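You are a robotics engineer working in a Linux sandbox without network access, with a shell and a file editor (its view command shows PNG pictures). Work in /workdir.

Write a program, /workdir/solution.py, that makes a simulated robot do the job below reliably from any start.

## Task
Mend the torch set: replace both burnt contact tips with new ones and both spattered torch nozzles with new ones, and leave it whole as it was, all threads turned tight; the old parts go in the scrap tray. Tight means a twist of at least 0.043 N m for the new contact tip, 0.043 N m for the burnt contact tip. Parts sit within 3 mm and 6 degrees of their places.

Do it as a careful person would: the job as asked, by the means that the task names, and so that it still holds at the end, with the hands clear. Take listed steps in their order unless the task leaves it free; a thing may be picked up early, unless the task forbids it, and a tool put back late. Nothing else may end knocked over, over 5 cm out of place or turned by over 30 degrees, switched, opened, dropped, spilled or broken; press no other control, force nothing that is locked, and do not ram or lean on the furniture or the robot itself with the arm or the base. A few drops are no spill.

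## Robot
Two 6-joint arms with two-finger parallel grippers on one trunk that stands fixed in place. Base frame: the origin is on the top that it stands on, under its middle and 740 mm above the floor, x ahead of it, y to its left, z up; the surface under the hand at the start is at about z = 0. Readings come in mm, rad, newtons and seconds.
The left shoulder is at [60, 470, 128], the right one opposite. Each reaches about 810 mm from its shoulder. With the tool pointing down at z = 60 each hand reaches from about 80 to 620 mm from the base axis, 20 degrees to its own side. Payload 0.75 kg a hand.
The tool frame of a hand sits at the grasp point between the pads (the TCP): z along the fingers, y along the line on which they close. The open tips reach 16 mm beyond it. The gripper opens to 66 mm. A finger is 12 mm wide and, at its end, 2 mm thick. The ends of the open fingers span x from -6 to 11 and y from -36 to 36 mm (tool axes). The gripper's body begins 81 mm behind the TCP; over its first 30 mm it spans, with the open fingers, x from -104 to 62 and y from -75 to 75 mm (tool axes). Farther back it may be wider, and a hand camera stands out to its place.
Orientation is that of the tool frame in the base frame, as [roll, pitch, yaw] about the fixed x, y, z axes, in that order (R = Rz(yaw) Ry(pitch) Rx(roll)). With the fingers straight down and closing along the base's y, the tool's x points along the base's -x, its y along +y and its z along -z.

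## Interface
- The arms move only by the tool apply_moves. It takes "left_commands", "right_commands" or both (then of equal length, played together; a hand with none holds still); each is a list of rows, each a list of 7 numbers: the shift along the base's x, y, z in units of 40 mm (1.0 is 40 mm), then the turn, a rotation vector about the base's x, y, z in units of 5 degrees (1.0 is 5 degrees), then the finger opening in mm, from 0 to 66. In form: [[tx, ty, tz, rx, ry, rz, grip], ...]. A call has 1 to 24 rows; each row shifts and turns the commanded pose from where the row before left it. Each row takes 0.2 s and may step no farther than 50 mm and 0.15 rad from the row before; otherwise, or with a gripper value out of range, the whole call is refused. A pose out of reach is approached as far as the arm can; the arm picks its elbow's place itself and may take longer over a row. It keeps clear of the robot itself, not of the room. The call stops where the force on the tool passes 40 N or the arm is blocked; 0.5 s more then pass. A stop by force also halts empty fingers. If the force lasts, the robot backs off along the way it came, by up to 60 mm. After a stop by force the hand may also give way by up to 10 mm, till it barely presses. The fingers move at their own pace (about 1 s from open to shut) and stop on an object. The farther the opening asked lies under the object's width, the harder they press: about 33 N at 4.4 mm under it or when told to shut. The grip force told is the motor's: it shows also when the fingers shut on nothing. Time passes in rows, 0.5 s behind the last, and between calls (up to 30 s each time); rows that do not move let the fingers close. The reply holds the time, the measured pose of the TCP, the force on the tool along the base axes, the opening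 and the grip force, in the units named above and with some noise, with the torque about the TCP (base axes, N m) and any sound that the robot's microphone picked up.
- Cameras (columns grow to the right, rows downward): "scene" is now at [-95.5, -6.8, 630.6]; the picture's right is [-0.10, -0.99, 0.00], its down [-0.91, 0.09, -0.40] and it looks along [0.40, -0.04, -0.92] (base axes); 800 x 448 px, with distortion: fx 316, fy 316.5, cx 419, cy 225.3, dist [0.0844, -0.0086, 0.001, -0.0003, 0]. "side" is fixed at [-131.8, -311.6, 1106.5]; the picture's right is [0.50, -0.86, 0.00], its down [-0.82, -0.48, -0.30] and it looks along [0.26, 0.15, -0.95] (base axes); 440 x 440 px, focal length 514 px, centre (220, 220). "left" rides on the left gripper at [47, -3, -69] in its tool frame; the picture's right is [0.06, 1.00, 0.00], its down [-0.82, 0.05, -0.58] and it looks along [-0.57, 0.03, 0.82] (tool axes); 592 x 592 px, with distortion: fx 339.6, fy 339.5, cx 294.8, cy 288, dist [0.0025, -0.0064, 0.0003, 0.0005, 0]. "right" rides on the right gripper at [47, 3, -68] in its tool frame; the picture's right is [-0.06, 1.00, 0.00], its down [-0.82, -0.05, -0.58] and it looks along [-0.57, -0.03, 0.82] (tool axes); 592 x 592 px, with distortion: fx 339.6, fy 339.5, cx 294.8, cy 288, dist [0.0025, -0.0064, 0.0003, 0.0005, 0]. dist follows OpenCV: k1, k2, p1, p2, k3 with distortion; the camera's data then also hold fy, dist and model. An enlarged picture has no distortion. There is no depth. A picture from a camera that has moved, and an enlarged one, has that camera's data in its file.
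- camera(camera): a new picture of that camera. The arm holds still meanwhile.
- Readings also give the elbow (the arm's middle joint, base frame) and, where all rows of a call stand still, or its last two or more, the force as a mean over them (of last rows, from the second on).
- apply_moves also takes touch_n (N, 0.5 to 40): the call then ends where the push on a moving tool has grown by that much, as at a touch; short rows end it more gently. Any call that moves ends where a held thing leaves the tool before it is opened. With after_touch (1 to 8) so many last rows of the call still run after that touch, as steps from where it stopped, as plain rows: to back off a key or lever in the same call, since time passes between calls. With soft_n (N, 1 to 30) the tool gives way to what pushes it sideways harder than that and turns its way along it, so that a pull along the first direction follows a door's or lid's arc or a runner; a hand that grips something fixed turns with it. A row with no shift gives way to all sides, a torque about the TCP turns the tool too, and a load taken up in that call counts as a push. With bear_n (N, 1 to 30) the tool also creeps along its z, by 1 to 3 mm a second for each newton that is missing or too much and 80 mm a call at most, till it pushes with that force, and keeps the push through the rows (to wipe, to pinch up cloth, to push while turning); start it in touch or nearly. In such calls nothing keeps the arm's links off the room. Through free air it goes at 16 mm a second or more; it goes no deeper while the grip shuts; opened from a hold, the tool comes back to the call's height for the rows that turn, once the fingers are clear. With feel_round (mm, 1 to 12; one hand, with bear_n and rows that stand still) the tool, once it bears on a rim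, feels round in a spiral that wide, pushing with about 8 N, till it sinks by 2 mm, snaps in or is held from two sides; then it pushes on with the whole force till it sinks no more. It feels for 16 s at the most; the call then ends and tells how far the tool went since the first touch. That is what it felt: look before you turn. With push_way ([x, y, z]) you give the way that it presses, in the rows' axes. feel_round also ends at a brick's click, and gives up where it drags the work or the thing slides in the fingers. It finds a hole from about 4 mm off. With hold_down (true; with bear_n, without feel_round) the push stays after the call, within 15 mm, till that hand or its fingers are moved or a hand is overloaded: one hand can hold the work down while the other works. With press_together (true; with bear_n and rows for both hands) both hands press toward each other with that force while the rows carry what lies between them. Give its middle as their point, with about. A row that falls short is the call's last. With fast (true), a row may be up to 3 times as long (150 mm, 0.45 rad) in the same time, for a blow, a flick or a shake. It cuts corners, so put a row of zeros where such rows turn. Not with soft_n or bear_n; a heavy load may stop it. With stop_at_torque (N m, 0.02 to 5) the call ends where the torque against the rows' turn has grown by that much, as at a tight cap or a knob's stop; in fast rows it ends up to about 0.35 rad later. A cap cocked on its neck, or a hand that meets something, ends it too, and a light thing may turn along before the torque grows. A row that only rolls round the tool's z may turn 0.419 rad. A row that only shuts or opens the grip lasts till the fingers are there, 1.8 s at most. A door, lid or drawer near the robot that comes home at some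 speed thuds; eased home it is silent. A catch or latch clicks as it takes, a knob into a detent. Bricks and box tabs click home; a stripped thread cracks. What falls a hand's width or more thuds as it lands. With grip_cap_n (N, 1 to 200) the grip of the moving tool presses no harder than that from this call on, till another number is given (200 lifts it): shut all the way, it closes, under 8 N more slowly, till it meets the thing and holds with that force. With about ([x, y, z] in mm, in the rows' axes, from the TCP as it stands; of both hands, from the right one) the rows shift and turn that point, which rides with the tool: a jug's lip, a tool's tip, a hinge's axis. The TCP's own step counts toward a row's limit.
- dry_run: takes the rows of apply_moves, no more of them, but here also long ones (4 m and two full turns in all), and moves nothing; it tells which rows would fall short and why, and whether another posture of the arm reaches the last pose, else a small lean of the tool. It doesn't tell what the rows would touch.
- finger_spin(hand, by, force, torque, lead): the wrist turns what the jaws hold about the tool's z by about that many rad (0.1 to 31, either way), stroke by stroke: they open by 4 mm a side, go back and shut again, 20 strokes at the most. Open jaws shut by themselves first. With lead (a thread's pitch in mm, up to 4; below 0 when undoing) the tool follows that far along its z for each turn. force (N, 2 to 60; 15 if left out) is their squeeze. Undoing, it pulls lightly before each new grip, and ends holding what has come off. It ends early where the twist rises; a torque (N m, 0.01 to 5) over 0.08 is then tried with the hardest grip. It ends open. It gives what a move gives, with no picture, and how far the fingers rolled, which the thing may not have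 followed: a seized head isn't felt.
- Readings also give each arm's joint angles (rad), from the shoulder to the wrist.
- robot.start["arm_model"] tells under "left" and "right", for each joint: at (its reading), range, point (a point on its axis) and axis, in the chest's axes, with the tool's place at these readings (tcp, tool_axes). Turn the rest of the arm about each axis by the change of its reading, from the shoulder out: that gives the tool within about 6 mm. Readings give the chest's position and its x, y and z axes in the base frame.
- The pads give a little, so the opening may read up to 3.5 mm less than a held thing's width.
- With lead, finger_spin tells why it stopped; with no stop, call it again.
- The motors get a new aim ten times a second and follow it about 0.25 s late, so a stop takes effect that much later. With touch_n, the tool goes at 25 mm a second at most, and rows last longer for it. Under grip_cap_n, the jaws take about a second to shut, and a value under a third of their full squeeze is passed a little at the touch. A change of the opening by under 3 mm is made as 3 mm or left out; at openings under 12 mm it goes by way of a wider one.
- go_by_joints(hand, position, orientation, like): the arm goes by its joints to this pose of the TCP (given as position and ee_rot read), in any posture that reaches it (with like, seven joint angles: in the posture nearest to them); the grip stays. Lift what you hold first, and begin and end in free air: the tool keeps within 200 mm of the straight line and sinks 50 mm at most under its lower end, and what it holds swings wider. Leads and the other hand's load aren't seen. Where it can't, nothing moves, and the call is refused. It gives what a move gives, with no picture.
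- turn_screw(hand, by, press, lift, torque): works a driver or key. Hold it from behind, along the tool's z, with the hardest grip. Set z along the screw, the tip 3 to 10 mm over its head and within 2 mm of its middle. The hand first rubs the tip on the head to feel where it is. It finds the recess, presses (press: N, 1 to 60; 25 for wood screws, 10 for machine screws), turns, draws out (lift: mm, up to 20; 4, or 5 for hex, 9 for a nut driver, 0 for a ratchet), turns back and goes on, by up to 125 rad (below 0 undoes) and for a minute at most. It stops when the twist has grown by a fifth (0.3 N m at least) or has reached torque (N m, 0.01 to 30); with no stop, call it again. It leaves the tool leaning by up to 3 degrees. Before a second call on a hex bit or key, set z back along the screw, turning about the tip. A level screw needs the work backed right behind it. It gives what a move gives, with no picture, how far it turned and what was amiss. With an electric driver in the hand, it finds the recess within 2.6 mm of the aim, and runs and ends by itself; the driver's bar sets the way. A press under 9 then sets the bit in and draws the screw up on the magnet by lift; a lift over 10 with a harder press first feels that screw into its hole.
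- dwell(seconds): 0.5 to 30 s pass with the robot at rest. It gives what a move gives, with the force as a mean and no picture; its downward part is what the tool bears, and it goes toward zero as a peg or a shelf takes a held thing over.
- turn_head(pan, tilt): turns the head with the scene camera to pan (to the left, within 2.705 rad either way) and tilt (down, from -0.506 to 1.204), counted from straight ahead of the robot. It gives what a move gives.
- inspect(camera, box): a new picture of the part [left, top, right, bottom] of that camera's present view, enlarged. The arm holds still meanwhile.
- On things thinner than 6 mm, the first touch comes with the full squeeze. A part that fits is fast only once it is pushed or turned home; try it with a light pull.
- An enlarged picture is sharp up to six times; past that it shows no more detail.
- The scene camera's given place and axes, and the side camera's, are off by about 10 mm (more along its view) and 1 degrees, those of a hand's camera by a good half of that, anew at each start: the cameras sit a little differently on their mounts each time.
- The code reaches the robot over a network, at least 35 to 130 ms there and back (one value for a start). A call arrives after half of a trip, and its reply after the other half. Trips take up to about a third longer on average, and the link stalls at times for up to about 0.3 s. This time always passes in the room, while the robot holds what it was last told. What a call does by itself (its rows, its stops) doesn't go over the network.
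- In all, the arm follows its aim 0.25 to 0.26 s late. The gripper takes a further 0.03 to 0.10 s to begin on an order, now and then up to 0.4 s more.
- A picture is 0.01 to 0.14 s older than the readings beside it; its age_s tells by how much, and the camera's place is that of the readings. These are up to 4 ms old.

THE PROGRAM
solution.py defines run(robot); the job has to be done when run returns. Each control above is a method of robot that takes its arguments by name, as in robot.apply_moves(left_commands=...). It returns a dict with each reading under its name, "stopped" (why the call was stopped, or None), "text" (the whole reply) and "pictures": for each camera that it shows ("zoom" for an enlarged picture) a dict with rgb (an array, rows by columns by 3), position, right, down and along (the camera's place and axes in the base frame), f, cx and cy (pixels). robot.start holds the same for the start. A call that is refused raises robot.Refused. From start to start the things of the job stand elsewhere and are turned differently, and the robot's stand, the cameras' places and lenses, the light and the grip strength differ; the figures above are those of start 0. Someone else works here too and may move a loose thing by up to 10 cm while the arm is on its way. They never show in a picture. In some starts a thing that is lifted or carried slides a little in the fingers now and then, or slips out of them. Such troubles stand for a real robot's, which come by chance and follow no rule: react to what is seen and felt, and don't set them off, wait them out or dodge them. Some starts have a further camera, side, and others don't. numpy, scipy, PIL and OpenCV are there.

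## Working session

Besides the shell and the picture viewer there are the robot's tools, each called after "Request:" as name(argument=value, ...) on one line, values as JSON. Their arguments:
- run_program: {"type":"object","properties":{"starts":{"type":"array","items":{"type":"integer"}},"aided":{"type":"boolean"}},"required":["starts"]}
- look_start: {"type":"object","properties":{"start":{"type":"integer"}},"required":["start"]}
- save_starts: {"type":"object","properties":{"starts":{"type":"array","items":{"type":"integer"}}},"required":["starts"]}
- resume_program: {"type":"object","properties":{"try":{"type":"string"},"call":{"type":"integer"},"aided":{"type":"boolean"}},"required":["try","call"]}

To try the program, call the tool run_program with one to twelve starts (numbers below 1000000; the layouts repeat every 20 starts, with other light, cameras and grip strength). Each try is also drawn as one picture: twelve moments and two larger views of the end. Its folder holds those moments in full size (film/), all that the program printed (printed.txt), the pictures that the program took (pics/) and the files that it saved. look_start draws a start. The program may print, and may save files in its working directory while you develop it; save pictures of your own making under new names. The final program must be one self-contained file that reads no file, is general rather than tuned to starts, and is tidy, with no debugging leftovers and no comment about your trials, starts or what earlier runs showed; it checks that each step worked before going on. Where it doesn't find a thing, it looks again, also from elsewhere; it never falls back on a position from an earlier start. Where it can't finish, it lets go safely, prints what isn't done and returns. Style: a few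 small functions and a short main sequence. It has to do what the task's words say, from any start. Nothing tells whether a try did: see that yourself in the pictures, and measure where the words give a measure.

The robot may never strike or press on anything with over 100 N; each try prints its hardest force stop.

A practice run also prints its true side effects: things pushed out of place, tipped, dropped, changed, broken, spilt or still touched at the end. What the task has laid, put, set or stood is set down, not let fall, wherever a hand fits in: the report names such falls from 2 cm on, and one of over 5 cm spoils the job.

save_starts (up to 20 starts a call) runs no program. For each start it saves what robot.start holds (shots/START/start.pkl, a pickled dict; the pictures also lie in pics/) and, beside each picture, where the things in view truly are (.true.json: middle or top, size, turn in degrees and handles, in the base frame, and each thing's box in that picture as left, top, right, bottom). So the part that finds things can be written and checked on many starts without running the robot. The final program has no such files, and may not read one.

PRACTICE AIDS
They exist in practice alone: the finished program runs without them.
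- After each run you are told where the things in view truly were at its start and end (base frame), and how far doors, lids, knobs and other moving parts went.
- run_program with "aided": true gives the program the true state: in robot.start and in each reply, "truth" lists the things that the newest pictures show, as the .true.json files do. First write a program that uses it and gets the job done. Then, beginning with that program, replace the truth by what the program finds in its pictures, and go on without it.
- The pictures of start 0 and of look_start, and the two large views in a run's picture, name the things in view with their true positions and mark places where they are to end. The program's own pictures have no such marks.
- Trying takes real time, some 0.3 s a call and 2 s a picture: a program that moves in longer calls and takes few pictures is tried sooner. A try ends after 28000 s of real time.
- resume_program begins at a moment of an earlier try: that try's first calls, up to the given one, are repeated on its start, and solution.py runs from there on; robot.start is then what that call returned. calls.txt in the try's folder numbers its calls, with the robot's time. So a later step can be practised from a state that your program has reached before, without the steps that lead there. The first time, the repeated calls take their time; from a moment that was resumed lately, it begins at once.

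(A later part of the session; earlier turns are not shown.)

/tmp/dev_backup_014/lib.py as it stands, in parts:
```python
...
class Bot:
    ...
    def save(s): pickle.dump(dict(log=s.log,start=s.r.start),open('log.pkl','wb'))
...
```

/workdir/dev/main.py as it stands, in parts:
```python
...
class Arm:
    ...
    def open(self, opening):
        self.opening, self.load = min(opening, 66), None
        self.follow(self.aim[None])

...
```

View /workdir/runs/060_start8017/film.png

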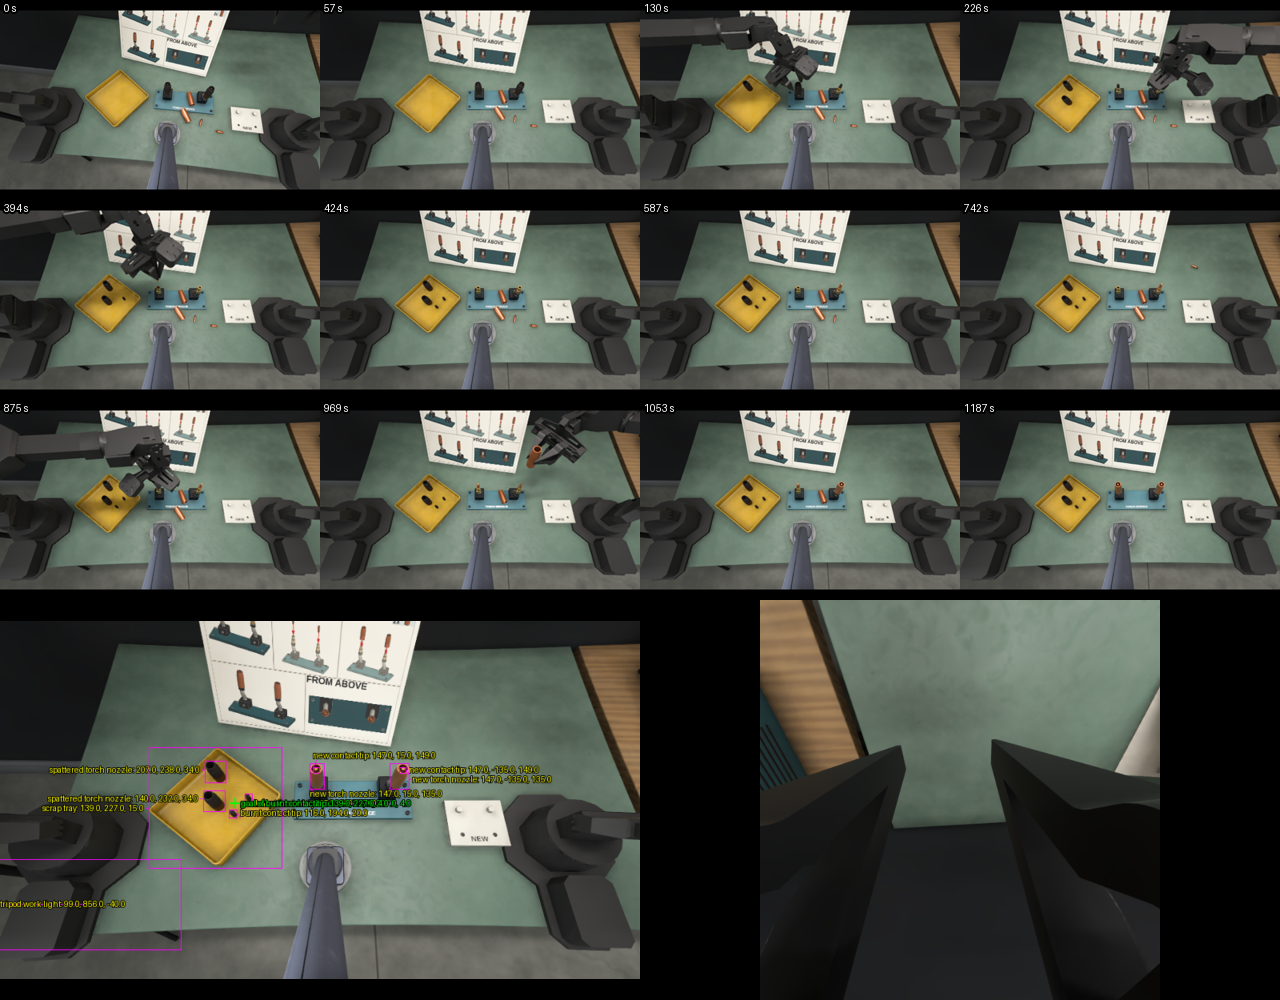

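```bash
cd /workdir/runs/060_start8017; awk '$2>600 && $2<745' calls.txt | awk '{printf "%s:%s:%s ", $1,$2,substr($4,1,5)} END{print ""}'; ls pics | grep png | wc -l; ls pics | grep png | sed -n 55,95p | tr '\n' ' '; cat /workdir/dev/show.py
```

```text
349:600.1:inspe 350:601.5:apply 351:603.1:apply 352:604.5:apply 353:608.0:apply 354:608.9:go_by 355:609.9:apply 356:612.0:apply 357:615.5:apply 358:621.4:apply 359:622.2:go_by 360:623.9:apply 361:627.4:apply 362:628.3:go_by 363:629.9:apply 364:630.0:camer 365:631.7:apply 366:633.1:apply 367:634.6:apply 368:636.0:apply 369:637.4:apply 370:638.9:apply 371:639.0:inspe 372:639.2:inspe 373:641.1:apply 374:642.6:apply 375:644.0:apply 376:645.4:apply 377:647.7:apply 378:649.3:apply 379:650.8:apply 380:650.9:inspe 381:651.1:inspe 382:653.0:apply 383:654.5:apply 384:655.9:apply 385:657.4:apply 386:658.8:apply 387:660.2:apply 388:661.6:apply 389:663.1:apply 390:665.1:apply 391:666.8:apply 392:668.2:apply 393:668.3:inspe 394:668.5:inspe 395:670.5:apply 396:671.9:apply 397:673.3:apply 398:674.8:apply 399:676.2:apply 400:677.6:apply 401:679.1:apply 402:680.5:apply 403:681.9:apply 404:684.0:apply 405:685.6:apply 406:687.0:apply 407:688.5:apply 408:689.9:apply 409:690.0:inspe 410:690.3:inspe 411:692.2:apply 412:693.6:apply 413:695.0:apply 414:696.5:apply 415:697.9:apply 416:699.4:apply 417:701.4:apply 418:703.0:dwell 419:706.3:apply 420:712.3:apply 421:714.2:apply 422:715.0:go_by 423:717.6:apply 424:723.2:apply 425:724.3:apply 426:725.4:apply 427:727.8:apply 428:729.5:apply 429:732.8:apply 430:733.6:go_by 431:735.0:apply 432:737.5:apply 433:739.8:apply 434:740.6:go_by 435:742.0:apply 436:742.2:camer 437:742.5:camer 438:743.1:inspe 439:743.5:inspe 440:744.1:inspe 441:744.5:inspe 442:744.7:camer 
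132
278_scene.png 279_scene.png 280_zoom.png 281_zoom.png 282_zoom.png 283_zoom.png 284_zoom.png 292_zoom.png 307_left.png 309_zoom.png 310_zoom.png 316_zoom.png 317_zoom.png 338_right.png 379_zoom.png 380_scene.png 381_scene.png 382_zoom.png 383_zoom.png 384_zoom.png 385_zoom.png 392_zoom.png 408_left.png 415_zoom.png 416_zoom.png 424_zoom.png 425_zoom.png 438_zoom.png 439_zoom.png 455_zoom.png 456_zoom.png 483_scene.png 484_scene.png 485_zoom.png 486_zoom.png 487_zoom.png 488_zoom.png 489_scene.png 490_scene.png 491_zoom.png 492_zoom.png """replay a try and draw the fits made at the given call numbers"""
import rec,sys,numpy as np,cv2,glob,os
from vis import save,tile
def show(folder,ns,size=300,path=None,pick=None,cols=4):
    ims=[]
    def entry(m,R):
        f=m.fit
        def fit(views,body,T,*a,**k):
            r=f(views,body,T,*a,**k)
            if R.n in ns and (pick is None or pick(body)):
                for v in views:
                    im=np.clip(255*(v.rgb/255)**.75,0,255).astype(np.uint8); uv=v.project(np.vstack([c for c,_ in m.placed(r[0],body)]))
                    lo=np.maximum(uv.min(0)-25,0); hi=np.minimum(uv.max(0)+25,im.shape[1::-1]); c=(lo+hi)/2; h=max(hi-lo)/2
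                    sc=size/(2*h); M=np.array([[sc,0,size/2-sc*c[0]],[0,sc,size/2-sc*c[1]]]); out=cv2.warpAffine(im,M,(size,size),flags=cv2.INTER_CUBIC)
                    p,n,t=m.outline(v,body,r[0])
                    for u in v.project(m.moved(r[0],p))@M[:,:2].T+M[:,2]: cv2.circle(out,tuple(np.int32(u+.5)),1,(0,255,0),-1)
                    cv2.putText(out,f'{R.n} {r[1]:.2f}',(3,14),0,.5,(255,255,0),1); ims.append(out)
            if R.n>max(ns): raise rec.Done
            return r
        m.fit=fit; m.run(R)
    rec.go(None,entry,folder,10**6,'/workdir/dev/tmp',path or folder+'/main_copy.py')
    save(tile(ims,min(cols,len(ims))))
if __name__=='__main__':
    show(f'/workdir/runs/{sys.argv[1]}',[int(x) for x in sys.argv[2:]])
```

```bash
cd /workdir/runs/060_start8017/pics; python3 -c "
from PIL import Image
ns=['415','424','438','455','416','425','439','456']
W=Image.new('RGB',(4*380,2*380))
for k,n in enumerate(ns):
    im=Image.open(n+'_zoom.png').convert('RGB'); im.thumbnail((380,380)); W.paste(im,((k%4)*380,(k//4)*380))
W.save('/workdir/dev/m.png')"
```

```text
(no output)
```

View /workdir/dev/m.png

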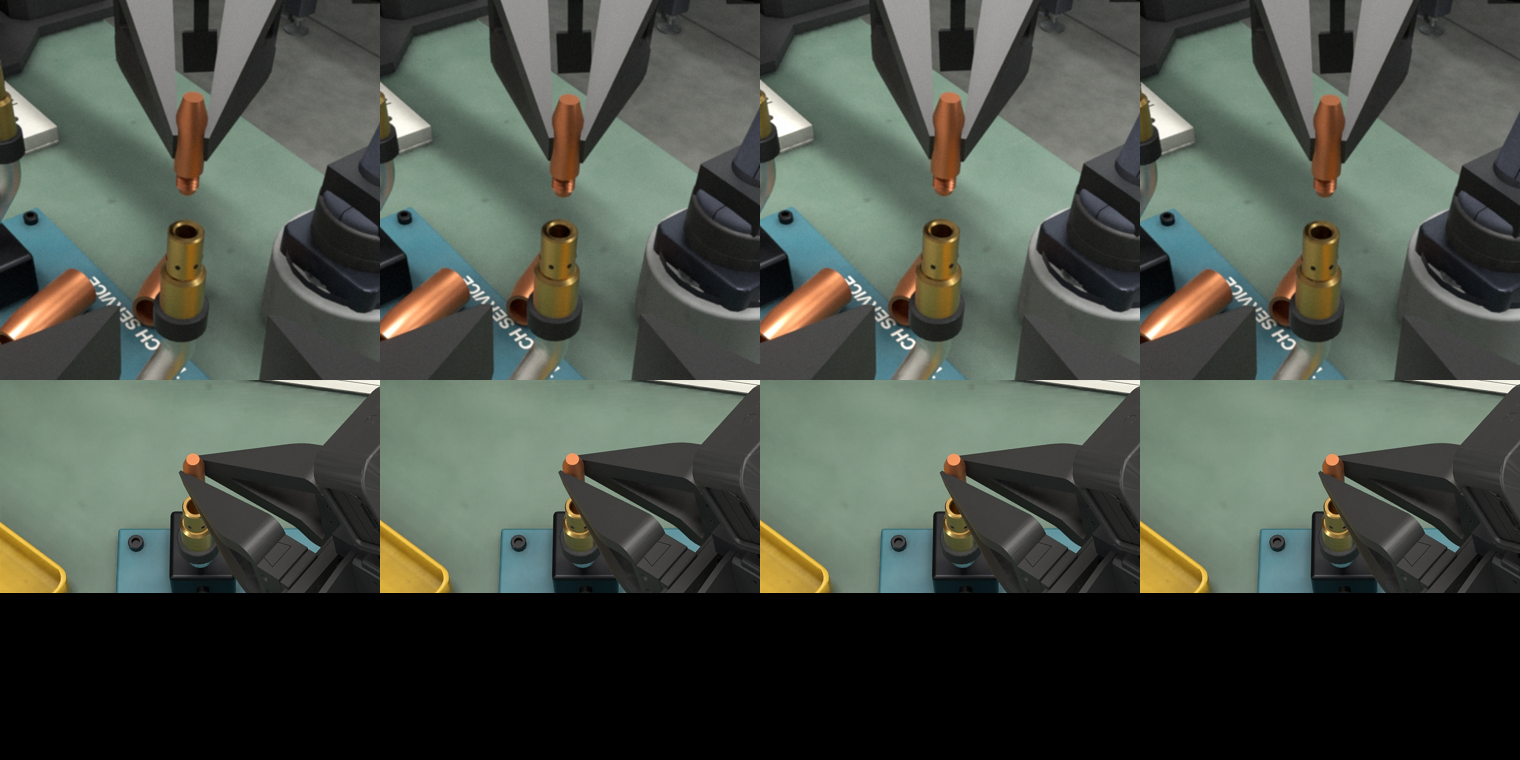

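```bash
printf "import sys\nsys.path.insert(0,'/workdir/dev')\nimport rec\ndef run(robot):\n    rec.go(robot)\n" > /workdir/solution.py; cat /workdir/dev/rec.py
```

```text
"""Development wrapper: records calls, logs the program's steps to log.txt, can replay an earlier try up to a call."""
import sys, pickle, time, traceback, functools, io, contextlib, os
import numpy as np, cv2
np.set_printoptions(precision=1, suppress=True, linewidth=220)
class Done(BaseException): pass
def pack(reply):
    r=dict(reply)
    if r.get('pictures'):
        r['pictures']={k:{**p,'rgb':cv2.imencode('.png',np.asarray(p['rgb']).astype(np.uint8),[cv2.IMWRITE_PNG_COMPRESSION,1])[1]} for k,p in r['pictures'].items()}
    return r
def unpack(reply):
    r=dict(reply)
    if r.get('pictures'):
        r['pictures']={k:{**p,'rgb':cv2.imdecode(p['rgb'],cv2.IMREAD_COLOR)} for k,p in r['pictures'].items()}
    return r
def read(folder):
    out=[]
    with open(folder+'/rec.pkl','rb') as f:
        while True:
            try: out.append(pickle.load(f))
            except Exception: return out
class Refused(Exception): pass
class Recorder:
    def __init__(s,robot,replay=None,upto=0,out='.'):
        s.robot=robot; s.n=0; s.Refused=robot.Refused if robot else Refused; s.old=read(replay) if replay else None; s.upto=upto
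        s.start=unpack(s.old[0][2]) if replay else robot.start
        s.f=open(out+'/rec.pkl','wb') if robot else None; s.logf=open(out+'/log.txt','w'); s.t=0; s.truth={}; s.depth=0; s.last=s.start
        if s.f: pickle.dump(('start',{},pack(s.start)),s.f)
    def log(s,*a): print(s.n,f't{s.t:.0f}',' '*s.depth,*a,file=s.logf,flush=True)
    def __getattr__(s,name):
        def call(**k):
            if s.old and s.n<s.upto:
                if s.n+1>=len(s.old): raise Done
                nm,kk,r=s.old[s.n+1]
                if nm!=name: s.log('DIVERGED',nm,name); raise Done
                s.n+=1
                if s.f: pickle.dump((nm,kk,r),s.f)
                if 'refused' in r: raise s.Refused(r['refused'])
                r=unpack(r)
            else:
                if not s.robot: raise Done
                try: r=getattr(s.robot,name)(**k)
                except s.Refused as e:
                    s.n+=1; pickle.dump((name,k,{'refused':str(e)}),s.f); s.log('REFUSED',name,e); raise
                s.n+=1; pickle.dump((name,k,pack(r)),s.f); s.f.flush()
            s.t=r.get('time',s.t); s.last=r
            if r.get('stopped'): s.log('STOP',r['stopped'][:200])
            for l in r.get('text','').split('\n'):
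                if 'heard' in l or 'sound' in l or 'fell short' in l: s.log('TEXT',l[:150])
            return r
        return call
def dv(m,a,b):
    v=m.untwist(m.inv(a)@b); return np.r_[v[:3],np.degrees(v[3:])]
def instrument(m,R):
    def wrap(owner,name,show=None,enter=None):
        f=getattr(owner,name,None)
        if f is None: return
        @functools.wraps(f)
        def g(*a,**k):
            if enter: R.log('>',name,enter(*a,**k)); R.depth+=1
            try: r=f(*a,**k)
            except m.Trouble as e:
                if not getattr(e,'seen',0): R.log('TROUBLE',name,e); e.seen=1
                raise
            finally:
                if enter: R.depth-=1
            if show:
                t=show(r,*a,**k)
                if t is not None: R.log(name,t)
            return r
        setattr(owner,name,g)
    P=lambda T:T[:3,3]
    wrap(m,'fit',lambda r,v,b,T,*a,**k:f'{r[1]:.2f} {dv(m,T,r[0])} at {P(r[0])}')
    wrap(m.Arm,'learn',lambda r,a,T:f'{a.side} err {a.error[:6]*1e3} {a.error[6:]} res {[round(float(m.apart(a.links(q)[2],T)),1) for q,T in a.sightings[-5:]]}')
    wrap(m.Arm,'glide',lambda r,a,T,*x,**k:f"{a.side[0]} {P(T)} miss {P(a.pose)-P(T)} {np.degrees(m.angle(a.pose,T)):.1f} dq {((a.q-a.joints(T))*1e3).round()} F {a.reading('contact_force')}")
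    wrap(m.Arm,'creep',lambda r,a,T:f"{a.side[0]} miss {P(a.pose)-P(T)} F {a.reading('contact_force')}")
    wrap(m.Arm,'roll',lambda r,a,x,*y,**k:f"{x:.1f} q6 {a.q[5]:.2f} p {P(a.pose)} Tz {a.reading('ft_torque')[2]} F {a.reading('contact_force')} w {a.reading('width')}")
    wrap(m.Arm,'shut',lambda r,a,*x,**k:f"w {a.reading('width')} f {a.reading('gripper_force')} p {P(a.pose)}")
    wrap(m.Arm,'travel',None,lambda a,T,*x,**k:f'{a.side} {P(T)} z {T[:3,2].round(1)} q {a.joints(T)}')
    wrap(m,'plan',lambda r,*a,**k:'none' if r.arm is None else f'room {r.room:.1f} {r.arm.side} {P(r.part.pose)} toolz {(r.part.pose@r.grasp.tool)[:3,2]} w {r.grasp.width} o {r.grasp.opening:.0f} skew {np.degrees(m.angle(r.grasp.tool,r.grasp.held)):.0f} cost {r.grasp.cost:.1f}')
    wrap(m,'watch',lambda r,b,a,n:f'{P(r)-P(n.pose)} lean {np.degrees(r[:2,2])}')
    wrap(m.Bench,'check',lambda r,b,n,kind,body:f'{n.side} {kind.name} {"new" if body is kind.new else "old"} {r and round(n.parts[-1].pose[2,3],1)}')
    wrap(m.Bench,'survey',lambda r,b,*a,**k:f"tray {None if b.tray is None else P(b.tray)} holder {None if b.holder is None else P(b.holder)} leaflet {b.leaflet and P(b.leaflet[0])} "+' '.join(f'{p.kind.name[0]}{P(p.pose)}{p.pose[:3,2]}' for p in b.loose),lambda *a,**k:'')
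    for n in('scrap','renew'): wrap(m,n,None,lambda b,neck,kind:f'{getattr(neck,"side",neck)} {kind.name}')
    for n in('prepare','pick','grab','put_on','discard','lay_aside','unscrew','tighten','push_home','free_hands','line_up'): wrap(m,n,None,lambda *a,**k:'')
    for n in('locate','calibrate','search'): wrap(m.Bench,n,None,lambda *a,**k:'')
def load_main(path='/workdir/dev/main.py'):
    import types
    src=open(path).read(); m=types.ModuleType('main'); m.__file__=path; sys.modules['main']=m; exec(compile(src,path,'exec'),m.__dict__); return m,src
def go(robot,entry=None,replay=None,upto=0,out='.',path='/workdir/dev/main.py'):
    m,src=load_main(path); R=Recorder(robot,replay,upto,out); instrument(m,R); t0=time.time()
    import harvest; harvest.hook(m,R,out)
    if robot: open(out+'/main_copy.py','w').write(src)
    try: (entry or (lambda m,R:m.run(R)))(m,R)
    except Done: pass
    except Exception as e:
        R.log(traceback.format_exc()); print('CRASH',repr(e)[:150])
    R.log('END real',round(time.time()-t0))
    return m,R
```

Request:
run_program(starts=[8017,8014])

```text
start 8017: the program ran to its end; ended at 1013 s after 589 calls; force stops 0; side effects: none; picture: runs/061_start8017/film.png
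truly, at the start (base frame, mm): new contact tip middle [66.0, -136.0, 5.0], turned 166.0 degrees; new torch nozzle middle [161.0, -86.0, 23.0], turned -73.0 degrees; new contact tip middle [36.0, -212.0, 5.0], turned 82.0 degrees; new torch nozzle middle [87.0, -70.0, 17.0], turned -123.0 degrees; burnt contact tip middle [147.0, 15.0, 149.0], turned -90.0 degrees; burnt contact tip middle [147.0, -135.0, 149.0], turned -90.0 degrees; spattered torch nozzle middle [147.0, 15.0, 135.0], turned -90.0 degrees; spattered torch nozzle middle [147.0, -135.0, 135.0], turned -90.0 degrees; scrap tray top [139.0, 227.0, 4.0], turned -128.0 degrees; torch neck leaflet middle [418.0, 37.0, 133.0], turned -99.0 degrees; tripod work light middle [99.0, 856.0, -40.0], turned 90.0 degrees; scrap tray middle [139.0, 227.0, 15.0], turned -128.0 degrees
truly, at the end (base frame, mm): new contact tip middle [147.0, 15.0, 149.0], turned -140.0 degrees; new torch nozzle middle [147.0, 15.0, 135.0], turned 71.0 degrees; new contact tip middle [147.0, -135.0, 149.0], turned -39.0 degrees; new torch nozzle middle [147.0, -135.0, 135.0], turned -44.0 degrees; burnt contact tip middle [117.0, 196.0, 20.0], turned 155.0 degrees; burnt contact tip middle [152.0, 166.0, 20.0], turned 130.0 degrees; spattered torch nozzle middle [143.0, 231.0, 34.0], turned 31.0 degrees; spattered torch nozzle middle [205.0, 237.0, 34.0], turned -28.0 degrees; scrap tray top [139.0, 227.0, 4.0], turned -128.0 degrees; scrap tray middle [139.0, 227.0, 15.0], turned -128.0 degrees; tripod work light middle [99.0, 856.0, -40.0], turned 90.0 degrees

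start 8014: the program ran to its end; ended at 1086 s after 660 calls; force stops 0; side effects: none; picture: runs/061_start8014/film.png
truly, at the start (base frame, mm): new contact tip middle [79.0, 23.0, 5.0], turned -30.0 degrees; new torch nozzle middle [183.0, -78.0, 23.0], turned -31.0 degrees; new contact tip middle [18.0, -235.0, 5.0], turned -176.0 degrees; new torch nozzle middle [83.0, -317.0, 27.0], turned 129.0 degrees; burnt contact tip middle [147.0, 15.0, 149.0], turned -90.0 degrees; burnt contact tip middle [147.0, -135.0, 149.0], turned -90.0 degrees; spattered torch nozzle middle [147.0, 15.0, 135.0], turned -90.0 degrees; spattered torch nozzle middle [147.0, -135.0, 135.0], turned -90.0 degrees; scrap tray top [144.0, 269.0, 4.0], turned -70.0 degrees; scrap tray middle [144.0, 269.0, 15.0], turned -70.0 degrees; tripod work light middle [99.0, 856.0, -40.0], turned 90.0 degrees
truly, at the end (base frame, mm): new contact tip middle [147.0, 15.0, 149.0], turned -55.0 degrees; new torch nozzle middle [147.0, 15.0, 135.0], turned -33.0 degrees; new contact tip middle [147.0, -135.0, 149.0], turned -79.0 degrees; new torch nozzle middle [147.0, -135.0, 135.0], turned -28.0 degrees; burnt contact tip middle [208.0, 243.0, 20.0], turned 3.0 degrees; burnt contact tip middle [107.0, 254.0, 20.0], turned 65.0 degrees; spattered torch nozzle middle [124.0, 213.0, 34.0], turned 32.0 degrees; spattered torch nozzle middle [193.0, 284.0, 34.0], turned 120.0 degrees; scrap tray top [144.0, 269.0, 4.0], turned -70.0 degrees; scrap tray middle [144.0, 269.0, 15.0], turned -70.0 degrees; tripod work light middle [99.0, 856.0, -40.0], turned 90.0 degrees
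```

```bash
cp /workdir/dev/final_v3.py /workdir/solution.py; cd /workdir/runs/061_start8017; awk '/> renew left contact/,/> tighten/' log.txt | grep -v "force on the tool changed" | awk '/> put_on/,0' | cut -c1-200 | head -50; echo; grep -n "TROUBLE\|STOP" ../061_start8014/log.txt | cut -c1-200 | head -20
```

```text
359 t613   > put_on 
359 t613    > travel right [128.7  14.8 193.6] z [ 0.6  0.7 -0.3] q [ 1.7  0.1  2.1 -1.8  0.8  2.2]
360 t616     glide r [  48.8 -125.4  211.7] miss [ 1.3 -1.4  1.5] 0.3 dq [-2. -7.  4. -2.  1.  2.] F [-0.4, 0.1, -0.2]
363 t624     glide r [128.7  14.8 193.6] miss [-0.1  0.1 -1.2] 0.3 dq [ 0.  2.  0.  1.  0. -3.] F [1.2, 0.1, -0.9]
363 t624    > travel left [227.5 139.6 227.5] z [-0.6 -0.7 -0.3] q [-0.6  0.1  1.9 -1.2  1.5 -1.1]
366 t630     glide l [227.5 139.6 227.5] miss [ 0.4 -0.8  0.1] 0.1 dq [-1.  1. -2. -1. -2. -1.] F [1.3, 0.0, 0.1]
367 t630    fit 0.77 [-1.6  2.   2.6 -0.3  0.2  0.1] at [225.2 138.6 225.2]
367 t630    learn left err [  4.9  14.6  -4.   24.4   4.8 -12.9] [-15.9   8.5   5.2] res [0.6, 1.6, 1.8, 1.2, 0.8]
367 t630    > line_up 
368 t632     glide r [128.7  14.8 183.6] miss [ 0.3  0.7 -2.3] 0.4 dq [-0.  7. -3.  4.  1. -3.] F [-0.1, 1.5, -1.5]
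369 t634     glide r [128.7  14.8 183.6] miss [ 0.7  0.3 -0.8] 0.3 dq [-1.  3.  0. -5.  2. 10.] F [0.2, 1.1, -0.5]
370 t635     glide r [128.7  14.8 183.6] miss [ 0.4 -0.2 -1. ] 0.3 dq [-0.  2.  0.  3.  1. -5.] F [0.3, -0.6, -1.4]
371 t636     glide r [128.7  14.8 183.6] miss [ 0.4 -0.2 -0.8] 0.3 dq [-1.  1. -1.  6. -1. -6.] F [-0.3, -0.7, 0.0]
372 t638     glide r [128.7  14.8 183.6] miss [0.1 0.4 0.2] 0.3 dq [-1.  0. -1.  0. -2.  3.] F [0.8, -0.6, -0.6]
373 t638     fit 0.75 [ 0.9 -0.  -1.7  0.   0.  -0. ] at [136.1  25.1   1.5]
374 t638     fit 0.96 [ 0.1  0.2 -0.6 -0.5 -0.   0. ] at [135.9  24.2 173.5]
374 t638     watch [ -0.2   0.3 173.5] lean [-0.1 -0.6]
375 t640    glide r [128.9  15.  170.3] miss [ 0.9 -0.3 -1.5] 0.3 dq [-2.  3.  4. -9.  1.  5.] F [-0.2, 0.9, -0.8]
376 t642    glide r [128.9  15.  170.3] miss [-0.3 -0.3 -1. ] 0.3 dq [ 0.  0.  2. -0. -1. -4.] F [-0.4, -0.7, -1.7]
377 t643    glide r [128.9  15.  170.3] miss [-0.3  0.3 -0.2] 0.2 dq [ 0.  1.  0. -4. -0.  6.] F [0.0, 0.5, -0.1]
378 t644    glide r [128.9  15.  170.3] miss [-0.3  0.3 -0.1] 0.2 dq [ 0.  1.  0. -4. -1.  6.] F [-0.1, 0.4, -0.3]
379 t646    glide r [128.9  15.  170.3] miss [-0.3  0.3 -0.1] 0.2 dq [ 0.  1.  0. -4. -1.  6.] F [0.5, 0.4, -0.8]
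380 t648    glide r [128.9  15.  160.8] miss [-0.1 -0.5  2.5] 0.6 dq [ -1.  -7.   5. -13.  -0.   9.] F [0.6, 1.2, -0.1]
382 t651    glide r [101.8 -19.5 174.7] miss [-0.4 -0.  -0.1] 0.1 dq [ 1.  0.  0. -0.  0. -2.] F [0.7, 0.7, -1.5]
382 t651    > travel left [260. 470. 335.] z [-0.  0. -1.] q [-0.  -0.4  1.6 -0.   1.9 -0. ]
383 t653     glide l [230.9 138.8 266. ] miss [0.1 0.3 0. ] 0.4 dq [ 0. -4.  3.  3. -5. -4.] F [-0.8, 0.3, -0.8]
386 t659     glide l [260. 470. 335.] miss [-0.1  1.3 -0.8] 0.2 dq [ 6.  1.  2.  1. -0.  4.] F [0.6, 0.0, -1.4]
386 t659    > travel right [ 260. -470.  335.] z [-0.  0. -1.] q [-0.1 -0.4  1.6  0.   1.9 -0. ]
387 t660     glide r [101.5 -19.7 238.4] miss [ 0.3 -0.3  0.5] 0.2 dq [ 1. -0. -1.  1.  3. -1.] F [-0.5, 1.2, -0.1]
390 t668     glide r [ 260. -470.  335.] miss [-1.8 -0.6  0.5] 0.2 dq [ 0. -5.  2. -4.  3. -2.] F [0.5, -0.6, 0.2]
390 t668   > tighten 

295:286 t465     STOP stopped in row 12 (right hand): the force on the tool changed by as much as was asked; the commanded pose now lies on the row's line, as far along as the tool got
353:351 t590    STOP stopped in row 11 (right hand): the torque grew by the amount asked; the commanded pose is now the measured one
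359:358 t599    STOP stopped in row 2 (right hand): the torque grew by the amount asked; the commanded pose is now the measured one
416:438 t692     STOP stopped in row 11 (left hand): the force on the tool changed by as much as was asked; the commanded pose now lies on the row's line, as far along as the tool got
474:502 t814    STOP stopped in row 13 (left hand): the torque grew by the amount asked; the commanded pose is now the measured one
480:509 t825    STOP stopped in row 2 (left hand): the torque grew by the amount asked; the commanded pose is now the measured one
```

```bash
cd /workdir/dev; cat t52.py; python3 t52.py 061; ls *.md *.txt 2>/dev/null; grep -l "crack" ../runs/*/log.txt ../runs/*/printed.txt 2>/dev/null | head; grep -n "roll\|shut\|STOP" ../runs/061_start8014/log.txt | awk -F: '$1>330 && $1<365' | cut -c1-170
```

```text
import glob,re,sys
import numpy as np
held=[];free=[];strokes=[];low=[]
for run in sys.argv[1:]:
  for f in sorted(glob.glob(f'/workdir/runs/{run}_start*/log.txt')):
    L=open(f).read().split('\n')
    for i,l in enumerate(L):
        if '> tighten' in l:
            j=i+1; tz=[]; fr=[]; turn=0
            while 'check' not in L[j] and 'TROUBLE' not in L[j]:
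                m=re.search(r'roll (\S+) q6 (\S+) .*Tz (\S+) .* w (\S+)',L[j])
                if m:
                    a,q,t,w=map(float,m.groups())
                    if a==0.2 and w<12: tz.append(t)
                    elif a==5.3:
                        turn+=q+2.75
                        if q>2.5: fr.append(t)
                j+=1
            held+=tz; free+=fr; strokes.append(turn)
            if np.mean(tz)<0.055: low.append((f.split('/')[-2],tz,round(turn,1)))
print(len(held),np.mean(held),np.std(held),np.percentile(held,[0,5,50,95,100]))
print(len(free),np.mean(free),np.std(free))
print(np.round(np.percentile(strokes,[0,5,25,50,75,95,100]),1))
print(low)
8 0.08875 0.02666341125962693 [0.05   0.0535 0.1    0.123  0.13  ]
12 0.014166666666666666 0.013819269959814166
[19.3 19.3 19.3 19.3 19.5 20.  20.1]
[]
o1.txt
o2.txt
336:331 t548    roll -3.7 q6 -2.74 p [ 138.8 -137.4  191.5] Tz 0.01 F [-0.9, -1.2, -0.9] w 20.7
338:333 t552    shut w 8.6 f 23.1 p [ 138.6 -137.3  166.9]
339:334 t555    roll 5.3 q6 2.55 p [ 138.7 -137.   166. ] Tz 0.01 F [1.0, 3.2, 0.5] w 8.6
340:336 t560    roll -5.3 q6 -2.74 p [ 138.8 -137.2  166.1] Tz -0.03 F [-0.5, 0.6, -0.7] w 19.9
343:339 t564    shut w 9.0 f 23.0 p [ 138.7 -137.4  165.9]
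344:340 t567    roll 5.3 q6 2.54 p [ 138.8 -137.4  164.8] Tz 0.04 F [0.6, 2.7, 0.0] w 9.0
345:342 t572    roll -5.3 q6 -2.74 p [ 139.1 -137.5  165.3] Tz 0.04 F [0.8, -0.6, 0.2] w 19.9
348:345 t576    shut w 8.6 f 23.9 p [ 139.1 -136.9  165.6]
349:346 t580    roll 5.3 q6 2.54 p [ 138.8 -136.8  164.6] Tz 0.0 F [0.8, 3.9, -1.6] w 8.6
350:348 t584    roll -5.3 q6 -2.74 p [ 138.8 -137.8  165.2] Tz 0.0 F [0.7, 1.4, 0.1] w 19.9
352:350 t587    shut w 9.0 f 22.9 p [ 138.7 -137.4  165.5]
353:351 t590    STOP stopped in row 11 (right hand): the torque grew by the amount asked; the commanded pose is now the measured one
354:352 t590    roll 5.3 q6 0.62 p [ 138.8 -137.2  165.1] Tz -0.03 F [-0.9, 0.9, -0.4] w 9.0
355:353 t592    roll 0.2 q6 0.81 p [ 138.7 -137.3  165.1] Tz 0.13 F [0.0, 1.6, 0.0] w 9.0
356:355 t596    roll -3.6 q6 -2.74 p [ 138.9 -137.2  165.2] Tz -0.02 F [-0.3, 1.1, 0.4] w 19.9
358:357 t598    shut w 9.0 f 22.2 p [ 138.7 -137.4  165.8]
359:358 t599    STOP stopped in row 2 (right hand): the torque grew by the amount asked; the commanded pose is now the measured one
360:359 t600    roll 5.3 q6 -2.66 p [ 138.7 -137.4  165.8] Tz -0.05 F [-0.8, 1.0, -0.1] w 9.0
361:360 t602    roll 0.2 q6 -2.47 p [ 138.6 -137.4  165.8] Tz 0.1 F [-0.5, 1.1, 0.2] w 8.6
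```

```bash
cat > /workdir/solution.py <<'EOF'
import numpy as np
def run(robot):
    s = robot.start
    print({k: s[k] for k in s if k.startswith('right_') and 'joint' not in k})
    r = robot.camera(camera='left')
    for t in r.get('truth', []):
        if 'new contact' in str(t.get('name', t)):
            print(t)
    robot.inspect(camera='left', box=[196, 130, 396, 330])
EOF
```

```text
(no output)
```

Request:
resume_program(try="060_start8017", call=377, aided=true)

```text
start 8017: the program ran to its end; ended at 648 s after 2 calls; force stops 0; side effects: new tip0 is still touched; picture: runs/062_start8017/film.png
truly, at the start (base frame, mm): new contact tip middle [66.0, -136.0, 5.0], turned 166.0 degrees; new torch nozzle middle [161.0, -86.0, 23.0], turned -73.0 degrees; new contact tip middle [36.0, -212.0, 5.0], turned 82.0 degrees; new torch nozzle middle [87.0, -70.0, 17.0], turned -123.0 degrees; burnt contact tip middle [147.0, 15.0, 149.0], turned -90.0 degrees; burnt contact tip middle [147.0, -135.0, 149.0], turned -90.0 degrees; spattered torch nozzle middle [147.0, 15.0, 135.0], turned -90.0 degrees; spattered torch nozzle middle [147.0, -135.0, 135.0], turned -90.0 degrees; scrap tray top [139.0, 227.0, 4.0], turned -128.0 degrees; torch neck leaflet middle [418.0, 37.0, 133.0], turned -99.0 degrees; tripod work light middle [99.0, 856.0, -40.0], turned 90.0 degrees; scrap tray middle [139.0, 227.0, 15.0], turned -128.0 degrees
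truly, at the end (base frame, mm): new contact tip middle [147.0, 16.0, 156.0], turned -130.0 degrees; new torch nozzle middle [161.0, -86.0, 23.0], turned -73.0 degrees; new contact tip middle [147.0, -135.0, 149.0], turned -40.0 degrees; new torch nozzle middle [87.0, -70.0, 17.0], turned -123.0 degrees; burnt contact tip middle [116.0, 194.0, 20.0], turned 48.0 degrees; burnt contact tip middle [153.0, 167.0, 20.0], turned 127.0 degrees; spattered torch nozzle middle [140.0, 232.0, 34.0], turned 31.0 degrees; spattered torch nozzle middle [207.0, 238.0, 34.0], turned -28.0 degrees; scrap tray top [139.0, 227.0, 4.0], turned -128.0 degrees; torch neck leaflet middle [418.0, 37.0, 133.0], turned -99.0 degrees; scrap tray middle [139.0, 227.0, 15.0], turned -128.0 degrees
{'right_position': [143.6, 3.7, 165.5], 'right_ee_rot': [2.96, 1.304, -2.464], 'right_contact_force': [-0.6, -4.9, 4.0], 'right_ft_torque': [-0.06, -0.01, -0.02], 'right_width': 8.4, 'right_gripper_force': 33.4, 'right_elbow': [46.9, -367.0, 416.0]}
{'name': 'new contact tip', 'centre': [147.0, 16.0, 156.0], 'size': [10.0, 10.0, 32.0], 'yaw': -130.0, 'tilt': 1, 'foot_top_z': [140.0, 173.0]}
{'name': 'new contact tip', 'centre': [147.0, -135.0, 149.0], 'size': [10.0, 10.0, 32.0], 'yaw': -40.0, 'tilt': 0, 'foot_top_z': [133.0, 165.0]}
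```

```bash
cp /workdir/dev/final_v3.py /workdir/solution.py; md5sum /workdir/solution.py
```

```text
3da46d096ce17d612f51b06587dc4ed3  /workdir/solution.py
```

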